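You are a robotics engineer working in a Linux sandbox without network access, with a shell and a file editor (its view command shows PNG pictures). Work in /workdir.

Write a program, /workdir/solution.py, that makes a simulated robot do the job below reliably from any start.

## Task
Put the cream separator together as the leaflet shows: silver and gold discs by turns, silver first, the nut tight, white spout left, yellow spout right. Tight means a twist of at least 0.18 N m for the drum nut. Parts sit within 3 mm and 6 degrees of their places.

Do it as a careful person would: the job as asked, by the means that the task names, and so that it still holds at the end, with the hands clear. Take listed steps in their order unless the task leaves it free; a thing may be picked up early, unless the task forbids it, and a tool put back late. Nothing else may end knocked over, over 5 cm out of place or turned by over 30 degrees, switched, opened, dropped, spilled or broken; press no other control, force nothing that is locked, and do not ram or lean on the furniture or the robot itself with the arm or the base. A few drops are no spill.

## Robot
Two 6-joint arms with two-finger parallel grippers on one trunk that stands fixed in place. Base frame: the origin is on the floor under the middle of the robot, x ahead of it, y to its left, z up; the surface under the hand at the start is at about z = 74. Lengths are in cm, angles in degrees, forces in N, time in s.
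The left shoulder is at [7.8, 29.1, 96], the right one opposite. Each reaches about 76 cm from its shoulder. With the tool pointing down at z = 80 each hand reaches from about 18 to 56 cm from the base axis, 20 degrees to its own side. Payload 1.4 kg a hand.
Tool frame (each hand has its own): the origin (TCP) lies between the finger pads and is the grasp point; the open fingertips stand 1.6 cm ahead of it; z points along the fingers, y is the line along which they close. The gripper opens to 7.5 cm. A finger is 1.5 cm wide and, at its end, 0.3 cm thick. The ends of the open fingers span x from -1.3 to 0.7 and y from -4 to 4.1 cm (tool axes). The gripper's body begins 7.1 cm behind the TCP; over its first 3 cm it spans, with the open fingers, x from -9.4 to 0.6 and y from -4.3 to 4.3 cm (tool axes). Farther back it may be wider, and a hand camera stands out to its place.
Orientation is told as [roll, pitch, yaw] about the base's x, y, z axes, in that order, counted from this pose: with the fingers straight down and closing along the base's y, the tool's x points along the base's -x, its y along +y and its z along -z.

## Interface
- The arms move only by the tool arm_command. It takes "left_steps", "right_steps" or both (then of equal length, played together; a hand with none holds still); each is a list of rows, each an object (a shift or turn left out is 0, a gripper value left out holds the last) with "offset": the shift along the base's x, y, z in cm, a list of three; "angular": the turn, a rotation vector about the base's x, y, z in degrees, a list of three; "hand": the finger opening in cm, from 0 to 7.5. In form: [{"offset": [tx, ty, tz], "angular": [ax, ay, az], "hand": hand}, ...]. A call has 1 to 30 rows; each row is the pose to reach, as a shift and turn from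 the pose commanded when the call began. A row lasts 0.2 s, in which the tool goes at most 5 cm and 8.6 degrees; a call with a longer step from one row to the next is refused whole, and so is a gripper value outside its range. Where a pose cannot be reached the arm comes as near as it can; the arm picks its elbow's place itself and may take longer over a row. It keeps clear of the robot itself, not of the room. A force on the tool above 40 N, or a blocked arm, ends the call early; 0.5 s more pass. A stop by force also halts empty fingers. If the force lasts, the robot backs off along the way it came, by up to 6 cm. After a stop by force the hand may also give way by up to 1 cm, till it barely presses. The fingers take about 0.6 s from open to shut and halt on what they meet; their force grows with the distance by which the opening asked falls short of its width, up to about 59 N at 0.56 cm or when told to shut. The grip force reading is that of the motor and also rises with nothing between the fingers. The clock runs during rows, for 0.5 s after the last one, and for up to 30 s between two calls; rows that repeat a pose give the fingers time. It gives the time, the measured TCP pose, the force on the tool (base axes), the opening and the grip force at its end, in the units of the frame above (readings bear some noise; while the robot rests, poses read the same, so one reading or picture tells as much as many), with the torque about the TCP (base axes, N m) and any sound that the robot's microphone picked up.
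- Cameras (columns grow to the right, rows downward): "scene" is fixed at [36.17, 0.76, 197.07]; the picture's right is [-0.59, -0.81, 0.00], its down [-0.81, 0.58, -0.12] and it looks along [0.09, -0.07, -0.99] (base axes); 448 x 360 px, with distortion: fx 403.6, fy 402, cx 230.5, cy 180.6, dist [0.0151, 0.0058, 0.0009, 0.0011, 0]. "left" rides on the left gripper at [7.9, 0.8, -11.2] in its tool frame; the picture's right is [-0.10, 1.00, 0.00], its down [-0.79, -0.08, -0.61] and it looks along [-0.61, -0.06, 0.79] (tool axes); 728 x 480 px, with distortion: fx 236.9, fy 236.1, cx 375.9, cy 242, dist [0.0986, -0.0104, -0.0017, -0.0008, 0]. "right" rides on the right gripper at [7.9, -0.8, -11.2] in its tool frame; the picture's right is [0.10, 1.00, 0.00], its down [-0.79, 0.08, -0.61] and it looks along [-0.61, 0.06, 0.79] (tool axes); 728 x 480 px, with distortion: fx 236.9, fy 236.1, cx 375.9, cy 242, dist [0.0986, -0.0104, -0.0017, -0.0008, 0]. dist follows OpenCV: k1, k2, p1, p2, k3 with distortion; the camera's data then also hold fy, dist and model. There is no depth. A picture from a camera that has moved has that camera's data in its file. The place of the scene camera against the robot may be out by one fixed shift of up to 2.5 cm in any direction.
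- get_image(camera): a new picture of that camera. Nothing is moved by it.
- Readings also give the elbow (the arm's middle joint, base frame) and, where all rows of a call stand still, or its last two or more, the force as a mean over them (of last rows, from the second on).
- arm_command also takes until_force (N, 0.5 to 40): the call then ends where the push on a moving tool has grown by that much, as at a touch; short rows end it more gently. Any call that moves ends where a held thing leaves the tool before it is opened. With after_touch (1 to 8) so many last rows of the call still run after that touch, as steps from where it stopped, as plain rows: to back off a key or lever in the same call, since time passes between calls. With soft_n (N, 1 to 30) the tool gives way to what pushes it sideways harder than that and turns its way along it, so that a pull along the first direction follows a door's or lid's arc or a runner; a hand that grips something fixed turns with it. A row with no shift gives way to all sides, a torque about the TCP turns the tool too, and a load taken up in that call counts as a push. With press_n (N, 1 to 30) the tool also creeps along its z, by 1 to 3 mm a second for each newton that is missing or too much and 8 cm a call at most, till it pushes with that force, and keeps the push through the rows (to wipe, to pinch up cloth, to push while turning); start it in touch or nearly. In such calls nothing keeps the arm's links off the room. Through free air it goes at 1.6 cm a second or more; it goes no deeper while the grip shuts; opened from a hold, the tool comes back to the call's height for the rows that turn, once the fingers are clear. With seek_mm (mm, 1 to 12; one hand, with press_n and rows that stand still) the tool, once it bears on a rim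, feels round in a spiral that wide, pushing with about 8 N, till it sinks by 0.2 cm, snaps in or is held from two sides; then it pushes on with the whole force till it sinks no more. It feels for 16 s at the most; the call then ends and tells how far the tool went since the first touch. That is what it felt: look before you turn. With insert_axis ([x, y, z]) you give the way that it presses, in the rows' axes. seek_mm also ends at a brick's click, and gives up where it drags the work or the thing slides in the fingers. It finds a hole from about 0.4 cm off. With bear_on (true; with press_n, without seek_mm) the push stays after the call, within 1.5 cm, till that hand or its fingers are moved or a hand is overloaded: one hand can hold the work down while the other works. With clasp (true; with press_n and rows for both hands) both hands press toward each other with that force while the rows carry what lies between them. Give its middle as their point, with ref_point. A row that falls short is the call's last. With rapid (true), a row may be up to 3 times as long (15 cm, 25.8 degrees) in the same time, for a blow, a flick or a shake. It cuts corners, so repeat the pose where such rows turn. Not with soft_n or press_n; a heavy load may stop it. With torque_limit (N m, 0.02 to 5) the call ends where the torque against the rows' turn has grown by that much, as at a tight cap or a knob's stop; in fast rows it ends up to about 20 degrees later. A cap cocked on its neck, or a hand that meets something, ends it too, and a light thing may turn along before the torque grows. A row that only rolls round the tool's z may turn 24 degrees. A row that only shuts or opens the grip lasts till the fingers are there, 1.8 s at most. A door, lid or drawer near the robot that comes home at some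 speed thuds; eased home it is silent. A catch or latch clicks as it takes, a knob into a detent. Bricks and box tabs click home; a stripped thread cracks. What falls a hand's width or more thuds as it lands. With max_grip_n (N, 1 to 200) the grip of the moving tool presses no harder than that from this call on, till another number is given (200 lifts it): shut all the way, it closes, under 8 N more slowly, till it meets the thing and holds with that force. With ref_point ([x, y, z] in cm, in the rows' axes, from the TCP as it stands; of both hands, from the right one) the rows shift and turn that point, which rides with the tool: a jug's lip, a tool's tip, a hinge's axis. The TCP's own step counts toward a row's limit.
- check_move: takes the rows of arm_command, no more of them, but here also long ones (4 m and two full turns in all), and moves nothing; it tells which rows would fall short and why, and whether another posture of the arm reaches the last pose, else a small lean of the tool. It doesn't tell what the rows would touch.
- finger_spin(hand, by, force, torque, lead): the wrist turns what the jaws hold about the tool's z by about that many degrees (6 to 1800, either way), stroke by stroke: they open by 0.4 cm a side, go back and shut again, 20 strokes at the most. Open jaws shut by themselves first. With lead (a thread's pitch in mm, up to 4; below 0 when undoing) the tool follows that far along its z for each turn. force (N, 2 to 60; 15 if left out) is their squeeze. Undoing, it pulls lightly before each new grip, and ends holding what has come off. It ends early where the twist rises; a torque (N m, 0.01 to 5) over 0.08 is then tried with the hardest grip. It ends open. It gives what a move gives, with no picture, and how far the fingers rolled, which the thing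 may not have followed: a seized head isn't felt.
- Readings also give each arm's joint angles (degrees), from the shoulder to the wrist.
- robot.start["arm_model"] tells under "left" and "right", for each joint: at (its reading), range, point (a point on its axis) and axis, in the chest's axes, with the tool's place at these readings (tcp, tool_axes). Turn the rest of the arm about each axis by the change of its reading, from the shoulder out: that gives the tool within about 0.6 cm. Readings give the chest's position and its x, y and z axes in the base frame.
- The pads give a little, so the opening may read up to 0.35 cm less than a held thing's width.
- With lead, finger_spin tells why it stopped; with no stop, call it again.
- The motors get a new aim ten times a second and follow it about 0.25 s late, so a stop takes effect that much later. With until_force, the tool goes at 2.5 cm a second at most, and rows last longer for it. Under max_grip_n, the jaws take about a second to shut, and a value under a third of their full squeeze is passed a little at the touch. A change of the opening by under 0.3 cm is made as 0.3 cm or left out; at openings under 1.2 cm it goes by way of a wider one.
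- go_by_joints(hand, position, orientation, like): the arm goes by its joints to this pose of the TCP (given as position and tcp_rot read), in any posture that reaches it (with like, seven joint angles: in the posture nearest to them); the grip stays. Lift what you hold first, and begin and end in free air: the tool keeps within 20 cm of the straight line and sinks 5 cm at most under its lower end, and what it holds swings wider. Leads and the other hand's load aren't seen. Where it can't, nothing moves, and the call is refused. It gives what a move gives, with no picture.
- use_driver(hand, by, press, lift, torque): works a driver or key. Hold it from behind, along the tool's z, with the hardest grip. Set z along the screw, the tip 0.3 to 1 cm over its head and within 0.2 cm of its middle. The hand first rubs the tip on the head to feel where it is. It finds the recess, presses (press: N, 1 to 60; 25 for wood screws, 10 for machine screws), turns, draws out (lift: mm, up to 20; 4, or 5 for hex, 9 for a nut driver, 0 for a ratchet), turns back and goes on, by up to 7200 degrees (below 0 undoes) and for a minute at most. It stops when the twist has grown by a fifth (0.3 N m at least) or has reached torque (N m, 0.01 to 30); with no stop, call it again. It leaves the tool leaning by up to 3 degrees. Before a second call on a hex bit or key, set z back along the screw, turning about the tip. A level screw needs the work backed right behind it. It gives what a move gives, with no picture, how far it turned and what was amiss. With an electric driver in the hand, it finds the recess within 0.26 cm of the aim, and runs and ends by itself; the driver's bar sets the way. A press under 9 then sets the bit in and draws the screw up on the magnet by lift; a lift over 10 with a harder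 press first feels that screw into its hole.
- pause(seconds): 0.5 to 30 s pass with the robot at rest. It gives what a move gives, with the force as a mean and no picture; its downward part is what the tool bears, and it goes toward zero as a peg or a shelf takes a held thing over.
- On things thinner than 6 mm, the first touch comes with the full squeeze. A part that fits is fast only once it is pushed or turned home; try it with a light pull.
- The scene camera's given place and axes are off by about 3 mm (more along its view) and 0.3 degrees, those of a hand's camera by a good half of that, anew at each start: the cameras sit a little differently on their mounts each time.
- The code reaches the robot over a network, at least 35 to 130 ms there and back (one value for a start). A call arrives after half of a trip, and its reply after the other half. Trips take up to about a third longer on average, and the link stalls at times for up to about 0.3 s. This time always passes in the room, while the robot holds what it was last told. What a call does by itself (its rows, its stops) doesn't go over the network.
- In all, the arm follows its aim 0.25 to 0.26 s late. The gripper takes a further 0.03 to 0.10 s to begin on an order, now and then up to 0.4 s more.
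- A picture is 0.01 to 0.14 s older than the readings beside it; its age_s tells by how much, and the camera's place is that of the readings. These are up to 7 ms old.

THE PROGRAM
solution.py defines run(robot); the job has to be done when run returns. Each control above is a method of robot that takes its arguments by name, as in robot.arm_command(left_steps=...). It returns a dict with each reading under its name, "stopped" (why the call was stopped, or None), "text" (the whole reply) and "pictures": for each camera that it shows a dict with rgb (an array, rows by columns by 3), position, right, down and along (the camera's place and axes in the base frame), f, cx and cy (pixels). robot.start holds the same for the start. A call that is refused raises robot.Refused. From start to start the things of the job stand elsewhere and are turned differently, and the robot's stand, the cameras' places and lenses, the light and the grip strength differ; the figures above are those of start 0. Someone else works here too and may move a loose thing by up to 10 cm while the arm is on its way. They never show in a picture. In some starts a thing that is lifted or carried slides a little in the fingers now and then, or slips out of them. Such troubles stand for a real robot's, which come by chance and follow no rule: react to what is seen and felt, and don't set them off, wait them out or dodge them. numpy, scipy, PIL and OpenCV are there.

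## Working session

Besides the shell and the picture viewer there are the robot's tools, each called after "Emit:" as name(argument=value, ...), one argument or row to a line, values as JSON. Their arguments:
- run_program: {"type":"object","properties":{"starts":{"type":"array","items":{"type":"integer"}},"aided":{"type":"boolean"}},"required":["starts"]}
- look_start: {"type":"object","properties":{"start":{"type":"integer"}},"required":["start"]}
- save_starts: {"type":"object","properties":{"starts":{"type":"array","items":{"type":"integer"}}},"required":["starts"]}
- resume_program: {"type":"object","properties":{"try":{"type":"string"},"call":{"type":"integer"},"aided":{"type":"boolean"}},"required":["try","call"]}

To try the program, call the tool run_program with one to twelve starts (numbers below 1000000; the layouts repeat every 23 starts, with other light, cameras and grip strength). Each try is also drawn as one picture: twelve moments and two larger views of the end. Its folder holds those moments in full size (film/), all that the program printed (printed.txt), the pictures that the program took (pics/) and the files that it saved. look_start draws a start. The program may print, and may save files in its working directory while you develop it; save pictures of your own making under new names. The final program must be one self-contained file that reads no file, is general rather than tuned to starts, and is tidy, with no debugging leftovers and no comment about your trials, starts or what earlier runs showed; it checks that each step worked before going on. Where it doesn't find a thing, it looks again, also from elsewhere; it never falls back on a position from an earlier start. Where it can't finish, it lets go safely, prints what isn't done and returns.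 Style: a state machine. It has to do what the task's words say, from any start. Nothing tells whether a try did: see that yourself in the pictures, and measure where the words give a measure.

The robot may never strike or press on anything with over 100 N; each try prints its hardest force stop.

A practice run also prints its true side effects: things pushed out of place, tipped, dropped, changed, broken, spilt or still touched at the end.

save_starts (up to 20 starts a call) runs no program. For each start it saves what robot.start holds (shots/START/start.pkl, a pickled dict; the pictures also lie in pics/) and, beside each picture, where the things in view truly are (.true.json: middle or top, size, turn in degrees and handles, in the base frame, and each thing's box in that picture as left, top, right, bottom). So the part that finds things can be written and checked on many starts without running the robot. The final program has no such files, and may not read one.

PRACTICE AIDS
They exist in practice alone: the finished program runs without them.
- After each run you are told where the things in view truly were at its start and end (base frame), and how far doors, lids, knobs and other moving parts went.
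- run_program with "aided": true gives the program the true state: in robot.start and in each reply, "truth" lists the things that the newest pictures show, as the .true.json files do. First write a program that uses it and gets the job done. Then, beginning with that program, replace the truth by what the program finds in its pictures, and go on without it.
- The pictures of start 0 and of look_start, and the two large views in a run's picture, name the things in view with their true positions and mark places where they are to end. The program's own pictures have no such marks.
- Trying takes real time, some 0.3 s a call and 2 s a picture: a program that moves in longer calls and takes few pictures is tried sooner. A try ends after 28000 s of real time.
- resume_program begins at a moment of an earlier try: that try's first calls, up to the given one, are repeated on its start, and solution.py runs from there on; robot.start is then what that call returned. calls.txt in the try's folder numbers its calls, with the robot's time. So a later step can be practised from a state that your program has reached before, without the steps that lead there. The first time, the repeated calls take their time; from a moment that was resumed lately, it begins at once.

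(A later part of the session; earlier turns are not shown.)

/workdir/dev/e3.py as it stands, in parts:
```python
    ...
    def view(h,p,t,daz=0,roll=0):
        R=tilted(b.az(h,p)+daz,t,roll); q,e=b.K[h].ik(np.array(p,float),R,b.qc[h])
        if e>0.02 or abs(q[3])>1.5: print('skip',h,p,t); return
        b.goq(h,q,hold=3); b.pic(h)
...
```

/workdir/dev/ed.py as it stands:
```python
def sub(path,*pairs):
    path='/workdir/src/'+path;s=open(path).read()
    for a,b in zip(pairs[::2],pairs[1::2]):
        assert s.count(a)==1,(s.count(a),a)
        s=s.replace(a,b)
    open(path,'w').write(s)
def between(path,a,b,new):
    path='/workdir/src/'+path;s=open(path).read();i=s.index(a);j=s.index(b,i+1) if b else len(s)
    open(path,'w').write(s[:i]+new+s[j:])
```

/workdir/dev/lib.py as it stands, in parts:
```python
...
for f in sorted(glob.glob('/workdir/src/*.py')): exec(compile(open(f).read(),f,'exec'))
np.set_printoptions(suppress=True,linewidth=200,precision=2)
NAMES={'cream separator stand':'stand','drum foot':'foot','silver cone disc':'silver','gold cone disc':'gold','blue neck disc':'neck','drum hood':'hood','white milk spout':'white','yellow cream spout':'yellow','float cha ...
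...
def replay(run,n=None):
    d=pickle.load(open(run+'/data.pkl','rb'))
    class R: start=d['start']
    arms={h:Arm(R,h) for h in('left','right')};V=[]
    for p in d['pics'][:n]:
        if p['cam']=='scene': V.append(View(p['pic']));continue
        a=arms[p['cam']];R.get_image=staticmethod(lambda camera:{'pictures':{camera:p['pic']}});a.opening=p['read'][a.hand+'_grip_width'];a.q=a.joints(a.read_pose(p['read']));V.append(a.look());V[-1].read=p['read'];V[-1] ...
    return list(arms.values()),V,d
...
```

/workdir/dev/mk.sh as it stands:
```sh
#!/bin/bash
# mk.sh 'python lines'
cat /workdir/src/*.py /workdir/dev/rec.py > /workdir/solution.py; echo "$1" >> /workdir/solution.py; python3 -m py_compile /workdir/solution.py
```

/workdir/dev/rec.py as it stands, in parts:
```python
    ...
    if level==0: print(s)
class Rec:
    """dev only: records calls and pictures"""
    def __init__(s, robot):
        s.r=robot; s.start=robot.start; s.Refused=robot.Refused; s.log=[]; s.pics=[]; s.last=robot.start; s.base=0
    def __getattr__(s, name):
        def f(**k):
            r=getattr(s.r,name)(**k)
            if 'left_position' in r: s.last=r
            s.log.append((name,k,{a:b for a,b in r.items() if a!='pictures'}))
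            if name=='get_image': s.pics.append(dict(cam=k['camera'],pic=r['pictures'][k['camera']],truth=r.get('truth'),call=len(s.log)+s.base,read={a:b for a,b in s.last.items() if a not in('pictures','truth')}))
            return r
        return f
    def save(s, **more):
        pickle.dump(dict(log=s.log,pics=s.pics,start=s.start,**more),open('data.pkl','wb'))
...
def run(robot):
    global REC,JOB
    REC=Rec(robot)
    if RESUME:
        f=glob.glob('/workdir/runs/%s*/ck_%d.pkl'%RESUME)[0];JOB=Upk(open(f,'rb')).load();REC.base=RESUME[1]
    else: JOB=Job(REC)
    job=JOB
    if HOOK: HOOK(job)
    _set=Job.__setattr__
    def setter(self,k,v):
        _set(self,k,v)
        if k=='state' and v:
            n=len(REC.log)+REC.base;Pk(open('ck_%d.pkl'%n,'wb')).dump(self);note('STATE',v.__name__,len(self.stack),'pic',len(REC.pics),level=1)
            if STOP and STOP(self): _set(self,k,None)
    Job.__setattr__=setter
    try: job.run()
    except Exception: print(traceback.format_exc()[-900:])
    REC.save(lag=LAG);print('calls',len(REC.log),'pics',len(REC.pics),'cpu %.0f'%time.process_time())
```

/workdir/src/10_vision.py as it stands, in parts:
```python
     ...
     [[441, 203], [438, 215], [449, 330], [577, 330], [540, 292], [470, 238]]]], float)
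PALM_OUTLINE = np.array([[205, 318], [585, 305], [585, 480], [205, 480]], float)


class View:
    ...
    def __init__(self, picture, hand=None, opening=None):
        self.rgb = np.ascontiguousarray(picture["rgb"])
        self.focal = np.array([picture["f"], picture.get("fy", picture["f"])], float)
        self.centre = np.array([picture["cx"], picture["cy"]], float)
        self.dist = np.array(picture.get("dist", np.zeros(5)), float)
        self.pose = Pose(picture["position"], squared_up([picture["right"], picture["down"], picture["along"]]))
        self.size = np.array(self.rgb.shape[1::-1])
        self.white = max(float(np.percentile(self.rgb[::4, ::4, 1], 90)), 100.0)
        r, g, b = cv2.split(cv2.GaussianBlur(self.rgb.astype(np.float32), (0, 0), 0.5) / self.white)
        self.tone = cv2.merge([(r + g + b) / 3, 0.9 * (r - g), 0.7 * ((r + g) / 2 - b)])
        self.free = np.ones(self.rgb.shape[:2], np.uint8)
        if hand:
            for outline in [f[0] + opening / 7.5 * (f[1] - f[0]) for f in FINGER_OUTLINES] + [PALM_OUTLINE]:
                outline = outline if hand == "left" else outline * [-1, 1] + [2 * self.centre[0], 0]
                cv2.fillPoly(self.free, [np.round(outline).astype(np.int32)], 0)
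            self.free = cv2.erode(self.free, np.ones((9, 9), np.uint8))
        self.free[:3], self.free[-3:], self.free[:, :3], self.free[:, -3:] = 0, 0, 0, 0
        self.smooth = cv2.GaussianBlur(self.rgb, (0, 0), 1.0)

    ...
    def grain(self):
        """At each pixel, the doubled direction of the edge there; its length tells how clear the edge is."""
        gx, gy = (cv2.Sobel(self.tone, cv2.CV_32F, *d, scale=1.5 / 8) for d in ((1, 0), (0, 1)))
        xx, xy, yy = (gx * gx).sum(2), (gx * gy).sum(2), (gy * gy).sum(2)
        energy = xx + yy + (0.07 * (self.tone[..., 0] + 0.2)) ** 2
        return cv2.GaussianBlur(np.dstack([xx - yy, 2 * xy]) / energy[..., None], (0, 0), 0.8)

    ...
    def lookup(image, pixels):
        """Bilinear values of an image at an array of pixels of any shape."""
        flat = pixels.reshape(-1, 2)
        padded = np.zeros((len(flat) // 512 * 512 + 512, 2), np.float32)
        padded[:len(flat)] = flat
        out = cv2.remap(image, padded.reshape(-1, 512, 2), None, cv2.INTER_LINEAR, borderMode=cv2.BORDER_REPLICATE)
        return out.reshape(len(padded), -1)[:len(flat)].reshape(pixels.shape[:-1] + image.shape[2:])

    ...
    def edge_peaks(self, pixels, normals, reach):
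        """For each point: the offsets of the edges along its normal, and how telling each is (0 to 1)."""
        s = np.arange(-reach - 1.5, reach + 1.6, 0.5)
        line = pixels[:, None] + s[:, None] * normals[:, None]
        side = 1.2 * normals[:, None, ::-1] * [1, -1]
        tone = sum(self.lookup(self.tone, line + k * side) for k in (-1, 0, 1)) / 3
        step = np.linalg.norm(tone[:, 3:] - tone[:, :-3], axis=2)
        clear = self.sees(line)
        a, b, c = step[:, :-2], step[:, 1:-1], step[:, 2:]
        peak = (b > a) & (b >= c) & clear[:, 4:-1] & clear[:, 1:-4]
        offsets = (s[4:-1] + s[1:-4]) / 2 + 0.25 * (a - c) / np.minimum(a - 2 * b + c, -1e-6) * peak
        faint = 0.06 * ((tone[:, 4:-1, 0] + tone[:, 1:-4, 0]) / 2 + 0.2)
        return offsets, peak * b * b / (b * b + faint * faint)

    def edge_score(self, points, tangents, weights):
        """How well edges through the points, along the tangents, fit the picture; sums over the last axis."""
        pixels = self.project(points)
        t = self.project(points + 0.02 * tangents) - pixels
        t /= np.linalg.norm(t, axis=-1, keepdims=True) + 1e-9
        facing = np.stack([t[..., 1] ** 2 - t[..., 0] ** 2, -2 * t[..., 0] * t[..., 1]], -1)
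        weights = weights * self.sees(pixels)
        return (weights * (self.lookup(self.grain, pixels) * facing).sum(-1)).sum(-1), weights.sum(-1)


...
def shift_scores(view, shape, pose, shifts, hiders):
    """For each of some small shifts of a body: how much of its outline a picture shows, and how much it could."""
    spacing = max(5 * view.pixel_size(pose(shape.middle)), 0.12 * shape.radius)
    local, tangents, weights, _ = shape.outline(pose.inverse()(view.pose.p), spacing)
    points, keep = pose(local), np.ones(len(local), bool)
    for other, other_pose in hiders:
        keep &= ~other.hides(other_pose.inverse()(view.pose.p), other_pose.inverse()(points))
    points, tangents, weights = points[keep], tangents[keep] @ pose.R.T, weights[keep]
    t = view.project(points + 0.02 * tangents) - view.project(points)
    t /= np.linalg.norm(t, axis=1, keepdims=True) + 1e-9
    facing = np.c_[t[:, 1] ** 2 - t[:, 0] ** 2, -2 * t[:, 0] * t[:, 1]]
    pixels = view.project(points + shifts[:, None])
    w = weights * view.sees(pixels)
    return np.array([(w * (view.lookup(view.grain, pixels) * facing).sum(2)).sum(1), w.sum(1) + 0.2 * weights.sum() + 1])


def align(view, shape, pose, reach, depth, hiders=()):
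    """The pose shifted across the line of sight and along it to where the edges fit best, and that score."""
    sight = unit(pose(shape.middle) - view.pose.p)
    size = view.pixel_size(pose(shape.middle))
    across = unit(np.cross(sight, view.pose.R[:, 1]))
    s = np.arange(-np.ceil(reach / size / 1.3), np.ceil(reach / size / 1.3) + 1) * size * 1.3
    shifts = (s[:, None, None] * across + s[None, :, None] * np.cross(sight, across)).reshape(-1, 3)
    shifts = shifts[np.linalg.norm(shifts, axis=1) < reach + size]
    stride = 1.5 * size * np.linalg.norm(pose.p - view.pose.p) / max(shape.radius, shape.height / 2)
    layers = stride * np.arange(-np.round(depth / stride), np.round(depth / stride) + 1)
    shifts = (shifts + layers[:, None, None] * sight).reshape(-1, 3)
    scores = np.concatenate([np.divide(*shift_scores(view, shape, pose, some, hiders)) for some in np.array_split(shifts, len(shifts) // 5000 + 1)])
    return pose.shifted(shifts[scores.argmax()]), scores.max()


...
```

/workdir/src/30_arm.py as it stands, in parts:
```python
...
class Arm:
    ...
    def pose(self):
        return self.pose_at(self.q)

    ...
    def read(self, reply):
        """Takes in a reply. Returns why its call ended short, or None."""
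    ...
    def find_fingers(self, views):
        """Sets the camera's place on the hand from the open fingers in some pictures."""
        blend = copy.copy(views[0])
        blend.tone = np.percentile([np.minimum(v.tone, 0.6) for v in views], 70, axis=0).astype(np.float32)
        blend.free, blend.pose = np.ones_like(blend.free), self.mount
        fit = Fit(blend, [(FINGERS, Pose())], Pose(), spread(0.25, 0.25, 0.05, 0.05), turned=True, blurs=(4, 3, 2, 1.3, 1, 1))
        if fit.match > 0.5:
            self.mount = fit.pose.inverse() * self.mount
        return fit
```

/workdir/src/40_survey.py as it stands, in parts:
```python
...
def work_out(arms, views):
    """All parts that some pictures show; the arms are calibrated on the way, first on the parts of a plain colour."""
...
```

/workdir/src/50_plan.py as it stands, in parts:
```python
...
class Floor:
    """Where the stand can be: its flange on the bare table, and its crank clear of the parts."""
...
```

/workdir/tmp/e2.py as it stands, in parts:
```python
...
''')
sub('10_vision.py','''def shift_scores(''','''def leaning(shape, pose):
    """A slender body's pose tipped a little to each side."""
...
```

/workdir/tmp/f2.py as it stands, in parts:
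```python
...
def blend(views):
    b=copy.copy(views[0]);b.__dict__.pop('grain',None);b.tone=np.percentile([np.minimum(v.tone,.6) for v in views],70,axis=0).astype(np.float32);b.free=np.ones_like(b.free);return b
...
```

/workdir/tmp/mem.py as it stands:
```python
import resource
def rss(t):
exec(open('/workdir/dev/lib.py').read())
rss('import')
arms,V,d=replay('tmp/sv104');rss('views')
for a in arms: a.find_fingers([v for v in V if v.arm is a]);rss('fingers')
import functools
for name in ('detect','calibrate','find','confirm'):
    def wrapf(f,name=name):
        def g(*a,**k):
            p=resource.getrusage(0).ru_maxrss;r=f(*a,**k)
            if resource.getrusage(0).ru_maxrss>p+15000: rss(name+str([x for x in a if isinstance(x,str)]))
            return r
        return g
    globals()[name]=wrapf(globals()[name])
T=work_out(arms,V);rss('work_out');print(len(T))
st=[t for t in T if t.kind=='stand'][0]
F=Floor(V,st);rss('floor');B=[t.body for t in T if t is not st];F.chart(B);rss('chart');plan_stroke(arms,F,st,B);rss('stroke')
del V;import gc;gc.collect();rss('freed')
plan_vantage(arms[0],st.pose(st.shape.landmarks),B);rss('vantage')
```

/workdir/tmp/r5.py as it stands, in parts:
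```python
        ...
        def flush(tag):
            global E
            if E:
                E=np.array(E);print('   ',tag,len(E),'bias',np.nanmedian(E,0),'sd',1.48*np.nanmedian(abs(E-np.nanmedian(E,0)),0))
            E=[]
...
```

View /workdir/tmp/a.png

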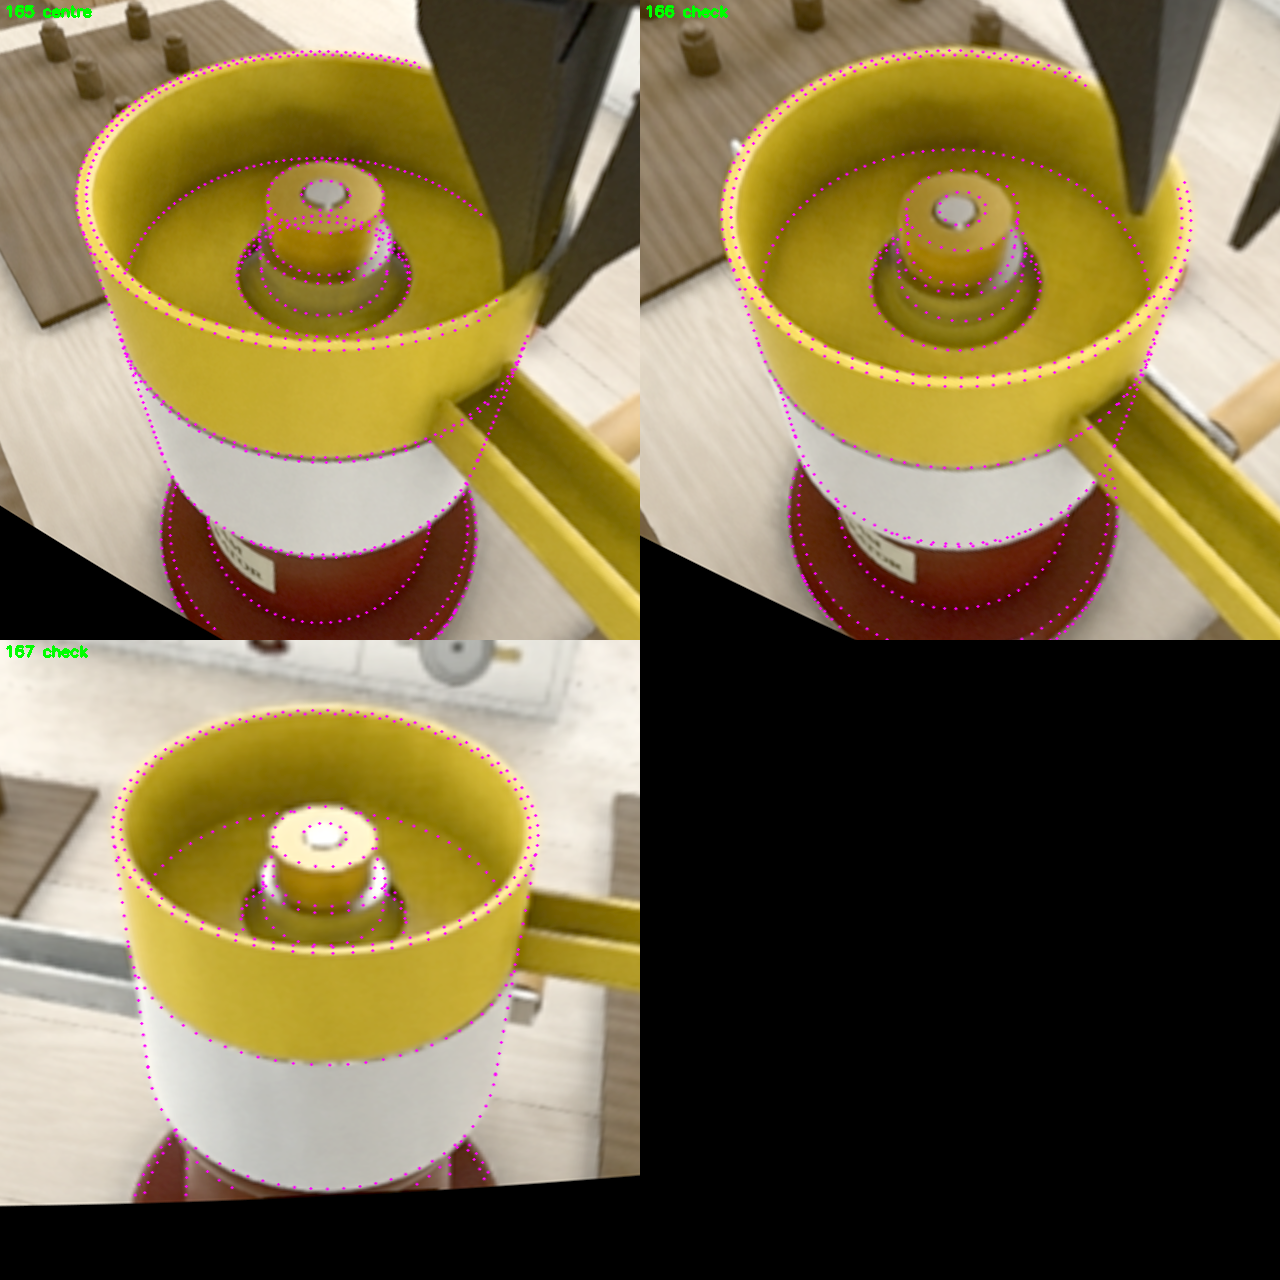

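```bash
cd /workdir; export OMP_NUM_THREADS=1 OPENBLAS_NUM_THREADS=1; grep -n "\.tone\|\.grain\|\.rgb\|\.smooth" src/*.py | cut -c1-170; cat > tmp/e7.py <<'E'
import sys; sys.path.insert(0,'/workdir/dev')
from ed import *
sub('10_vision.py',
'''PALM_OUTLINE = np.array([[205, 318], [585, 305], [585, 480], [205, 480]], float)
''','''PALM_OUTLINE = np.array([[205, 318], [585, 305], [585, 480], [205, 480]], float)
FINE = 4096     # to save memory, tones and grains are kept as whole numbers, so many to the unit
''',
'''        self.rgb = np.ascontiguousarray(picture["rgb"])
''','''        rgb = np.ascontiguousarray(picture["rgb"])
''',
'''np.array(self.rgb.shape[1::-1])''','''np.array(rgb.shape[1::-1])''',
'''np.percentile(self.rgb[::4''','''np.percentile(rgb[::4''',
'''cv2.GaussianBlur(self.rgb.astype(np.float32), (0, 0), 0.5) / self.white)''','''cv2.GaussianBlur(rgb.astype(np.float32), (0, 0), 0.5) * (FINE / self.white))''',
'''0.7 * ((r + g) / 2 - b)])
        self.free = np.ones(self.rgb.shape[:2], np.uint8)''','''0.7 * ((r + g) / 2 - b)]).astype(np.int16)
        self.free = np.ones(rgb.shape[:2], np.uint8)''',
'''cv2.GaussianBlur(self.rgb, (0, 0), 1.0)''','''cv2.GaussianBlur(rgb, (0, 0), 1.0)''',
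'''(0.07 * (self.tone[..., 0] + 0.2)) ** 2
        return cv2.GaussianBlur(np.dstack([xx - yy, 2 * xy]) / energy[..., None], (0, 0), 0.8)''',
'''(0.07 * (self.tone[..., 0] + np.float32(0.2 * FINE))) ** 2
        return cv2.GaussianBlur(np.dstack([xx - yy, 2 * xy]) * (FINE / energy[..., None]), (0, 0), 0.8).astype(np.int16)''',
'''        tone = sum(self.lookup(self.tone, line + k * side) for k in (-1, 0, 1)) / 3
''','''        tone = sum(self.lookup(self.tone, line + k * side) / np.float32(3 * FINE) for k in (-1, 0, 1))
''',
'''(self.lookup(self.grain, pixels) * facing).sum(-1)).sum(-1), weights''','''(self.lookup(self.grain, pixels) * facing).sum(-1)).sum(-1) / FINE, weights''',
'''(view.lookup(view.grain, pixels) * facing).sum(2)).sum(1), w.sum(1)''','''(view.lookup(view.grain, pixels) * facing).sum(2)).sum(1) / FINE, w.sum(1)''',
'''len(shifts) // 5000 + 1''','''len(shifts) // 800 + 1''')
sub('30_arm.py','''        blend.tone = np.percentile([np.minimum(v.tone, 0.6) for v in views], 70, axis=0).astype(np.float32)
''','''        rows = zip(*(view.tone for view in views))
        blend.tone = np.array([np.percentile(np.minimum(row, 0.6 * FINE), 70, axis=0).astype(np.int16) for row in rows])
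''')
E
cat > tmp/eq.py <<'E'
exec(open('/workdir/dev/lib.py').read())
arms,V,d=replay('tmp/sv104')
for a in arms: f=a.find_fingers([v for v in V if v.arm is a]);print(a.mount.p,f.match)
T=work_out(arms,V)
for t in sorted(T,key=lambda t:(t.kind,t.pose.p[0].round())): print(t.kind,t.pose.p,round(t.pose.yaw) if t.shape.lines else '',end=' | ')
st=[t for t in T if t.kind=='stand'][0];print(Floor(V,st).goal)
E
python3 tmp/eq.py > tmp/eq_a.txt; python3 tmp/e7.py; sed -i 's/^np.set_printoptions(suppress=True,linewidth=200,precision=2)$/&\n_vi=View.__init__\ndef _vinit(s,p,*a): _vi(s,p,*a);s.rgb=p["rgb"]\nView.__init__=_vinit/' dev/lib.py; (python3 tmp/eq.py > tmp/eq_b.txt &  python3 tmp/mem.py; wait); cat tmp/eq_a.txt tmp/eq_b.txt
```

```text
src/10_vision.py:18:        self.rgb = np.ascontiguousarray(picture["rgb"])
src/10_vision.py:23:        self.size = np.array(self.rgb.shape[1::-1])
src/10_vision.py:24:        self.white = max(float(np.percentile(self.rgb[::4, ::4, 1], 90)), 100.0)
src/10_vision.py:25:        r, g, b = cv2.split(cv2.GaussianBlur(self.rgb.astype(np.float32), (0, 0), 0.5) / self.white)
src/10_vision.py:26:        self.tone = cv2.merge([(r + g + b) / 3, 0.9 * (r - g), 0.7 * ((r + g) / 2 - b)])
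src/10_vision.py:27:        self.free = np.ones(self.rgb.shape[:2], np.uint8)
src/10_vision.py:34:        self.smooth = cv2.GaussianBlur(self.rgb, (0, 0), 1.0)
src/10_vision.py:39:        gx, gy = (cv2.Sobel(self.tone, cv2.CV_32F, *d, scale=1.5 / 8) for d in ((1, 0), (0, 1)))
src/10_vision.py:41:        energy = xx + yy + (0.07 * (self.tone[..., 0] + 0.2)) ** 2
src/10_vision.py:46:        r, g, b = np.moveaxis(self.lookup(self.smooth, pixels).astype(np.float32) + 4, -1, 0)
src/10_vision.py:92:        tone = sum(self.lookup(self.tone, line + k * side) for k in (-1, 0, 1)) / 3
src/10_vision.py:108:        return (weights * (self.lookup(self.grain, pixels) * facing).sum(-1)).sum(-1), weights.sum(-1)
src/10_vision.py:337:    return np.array([(w * (view.lookup(view.grain, pixels) * facing).sum(2)).sum(1), w.sum(1) + 0.2 * weights.sum() + 1])
src/30_arm.py:263:        blend.tone = np.percentile([np.minimum(v.tone, 0.6) for v in views], 70, axis=0).astype(np.float32)
src/50_plan.py:216:            tones.append(np.ma.array(view.lookup(view.tone, pixels)[..., 0], mask=~seen))
import now 85 peak 85 cpu 0
views now 203 peak 211 cpu 1
fingers now 205 peak 211 cpu 1
fingers now 205 peak 211 cpu 1
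detect['gold'] now 218 peak 226 cpu 1
work_out now 282 peak 282 cpu 83
20
floor now 283 peak 282 cpu 83
chart now 283 peak 282 cpu 83
stroke now 283 peak 283 cpu 83
freed now 258 peak 283 cpu 83
vantage now 258 peak 283 cpu 83
[  7.91   0.81 -11.16] 0.8757466678916982
[  7.91  -0.88 -11.17] 0.7700798624104132
bowl [ 73.9  -51.18  74.59]  | chamber [ 69.65 -28.22  74.58]  | float [ 40.07 -27.6   74.92]  | foot [36.5  12.45 74.89] 30 | gold [36.51 44.84 76.19]  | gold [45.25 45.34 76.13]  | gold [46.26 27.89 76.1 ]  | gold [54.47 37.12 76.03]  | hood [52.67 17.61 74.71]  | neck [32.83 24.99 74.88]  | nut [37.6  38.36 74.83]  | plug [ 39.77 -36.33  74.93]  | silver [45.76 36.62 76.11]  | silver [53.97 45.84 76.08]  | silver [54.98 28.41 76.03]  | silver [63.18 27.28 75.97]  | silver [63.69 18.27 75.94]  | stand [51.03 -4.89 74.03] -30 | white [ 39.19 -54.38  75.05] 90 | yellow [ 51.29 -29.85  74.78] -90 | [37. -9.]
[  7.91   0.81 -11.16] 0.8756412529605485
[  7.91  -0.88 -11.17] 0.7699280867005471
bowl [ 73.9  -51.18  74.59]  | chamber [ 69.65 -28.22  74.58]  | float [ 40.07 -27.61  74.92]  | foot [36.5  12.45 74.89] 30 | gold [36.51 44.84 76.19]  | gold [45.25 45.34 76.13]  | gold [46.26 27.89 76.1 ]  | gold [54.47 37.12 76.03]  | hood [52.67 17.61 74.72]  | neck [32.83 24.99 74.88]  | nut [37.6  38.36 74.83]  | plug [ 39.77 -36.33  74.93]  | silver [45.76 36.62 76.11]  | silver [53.97 45.84 76.08]  | silver [54.98 28.41 76.03]  | silver [63.18 27.28 75.97]  | silver [63.69 18.27 75.94]  | stand [51.03 -4.89 74.03] -27 | white [ 39.19 -54.38  75.05] 90 | yellow [ 51.29 -29.85  74.77] -90 | [37. -9.]
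```

```bash
cd /workdir; python3 - <<'E'
s=open('dev/rec.py').read()
s=s.replace("class Rec:",'''RAW=open('rgb.bin','wb')
class Kept:
    def __init__(s,a): s.at=RAW.tell();s.shape=a.shape;RAW.write(np.ascontiguousarray(a).tobytes());RAW.flush()
    def __reduce__(s): return np.memmap,(os.path.abspath('rgb.bin'),'uint8','r',s.at,s.shape)
class Rec:''').replace("pic=r['pictures'][k['camera']],truth","pic=dict(r['pictures'][k['camera']],rgb=Kept(r['pictures'][k['camera']]['rgb'])),truth")
s=s.replace("'cpu %.0f'%time.process_time())","'cpu %.0f'%time.process_time(),'MB',__import__('resource').getrusage(0).ru_maxrss//1024)")
open('dev/rec.py','w').write(s)
E
dev/mk.sh ''; rm -rf runs/051_*/data.pkl runs/05[12]_*/pics; cp -r src old/src13
```

```text
(no output)
```

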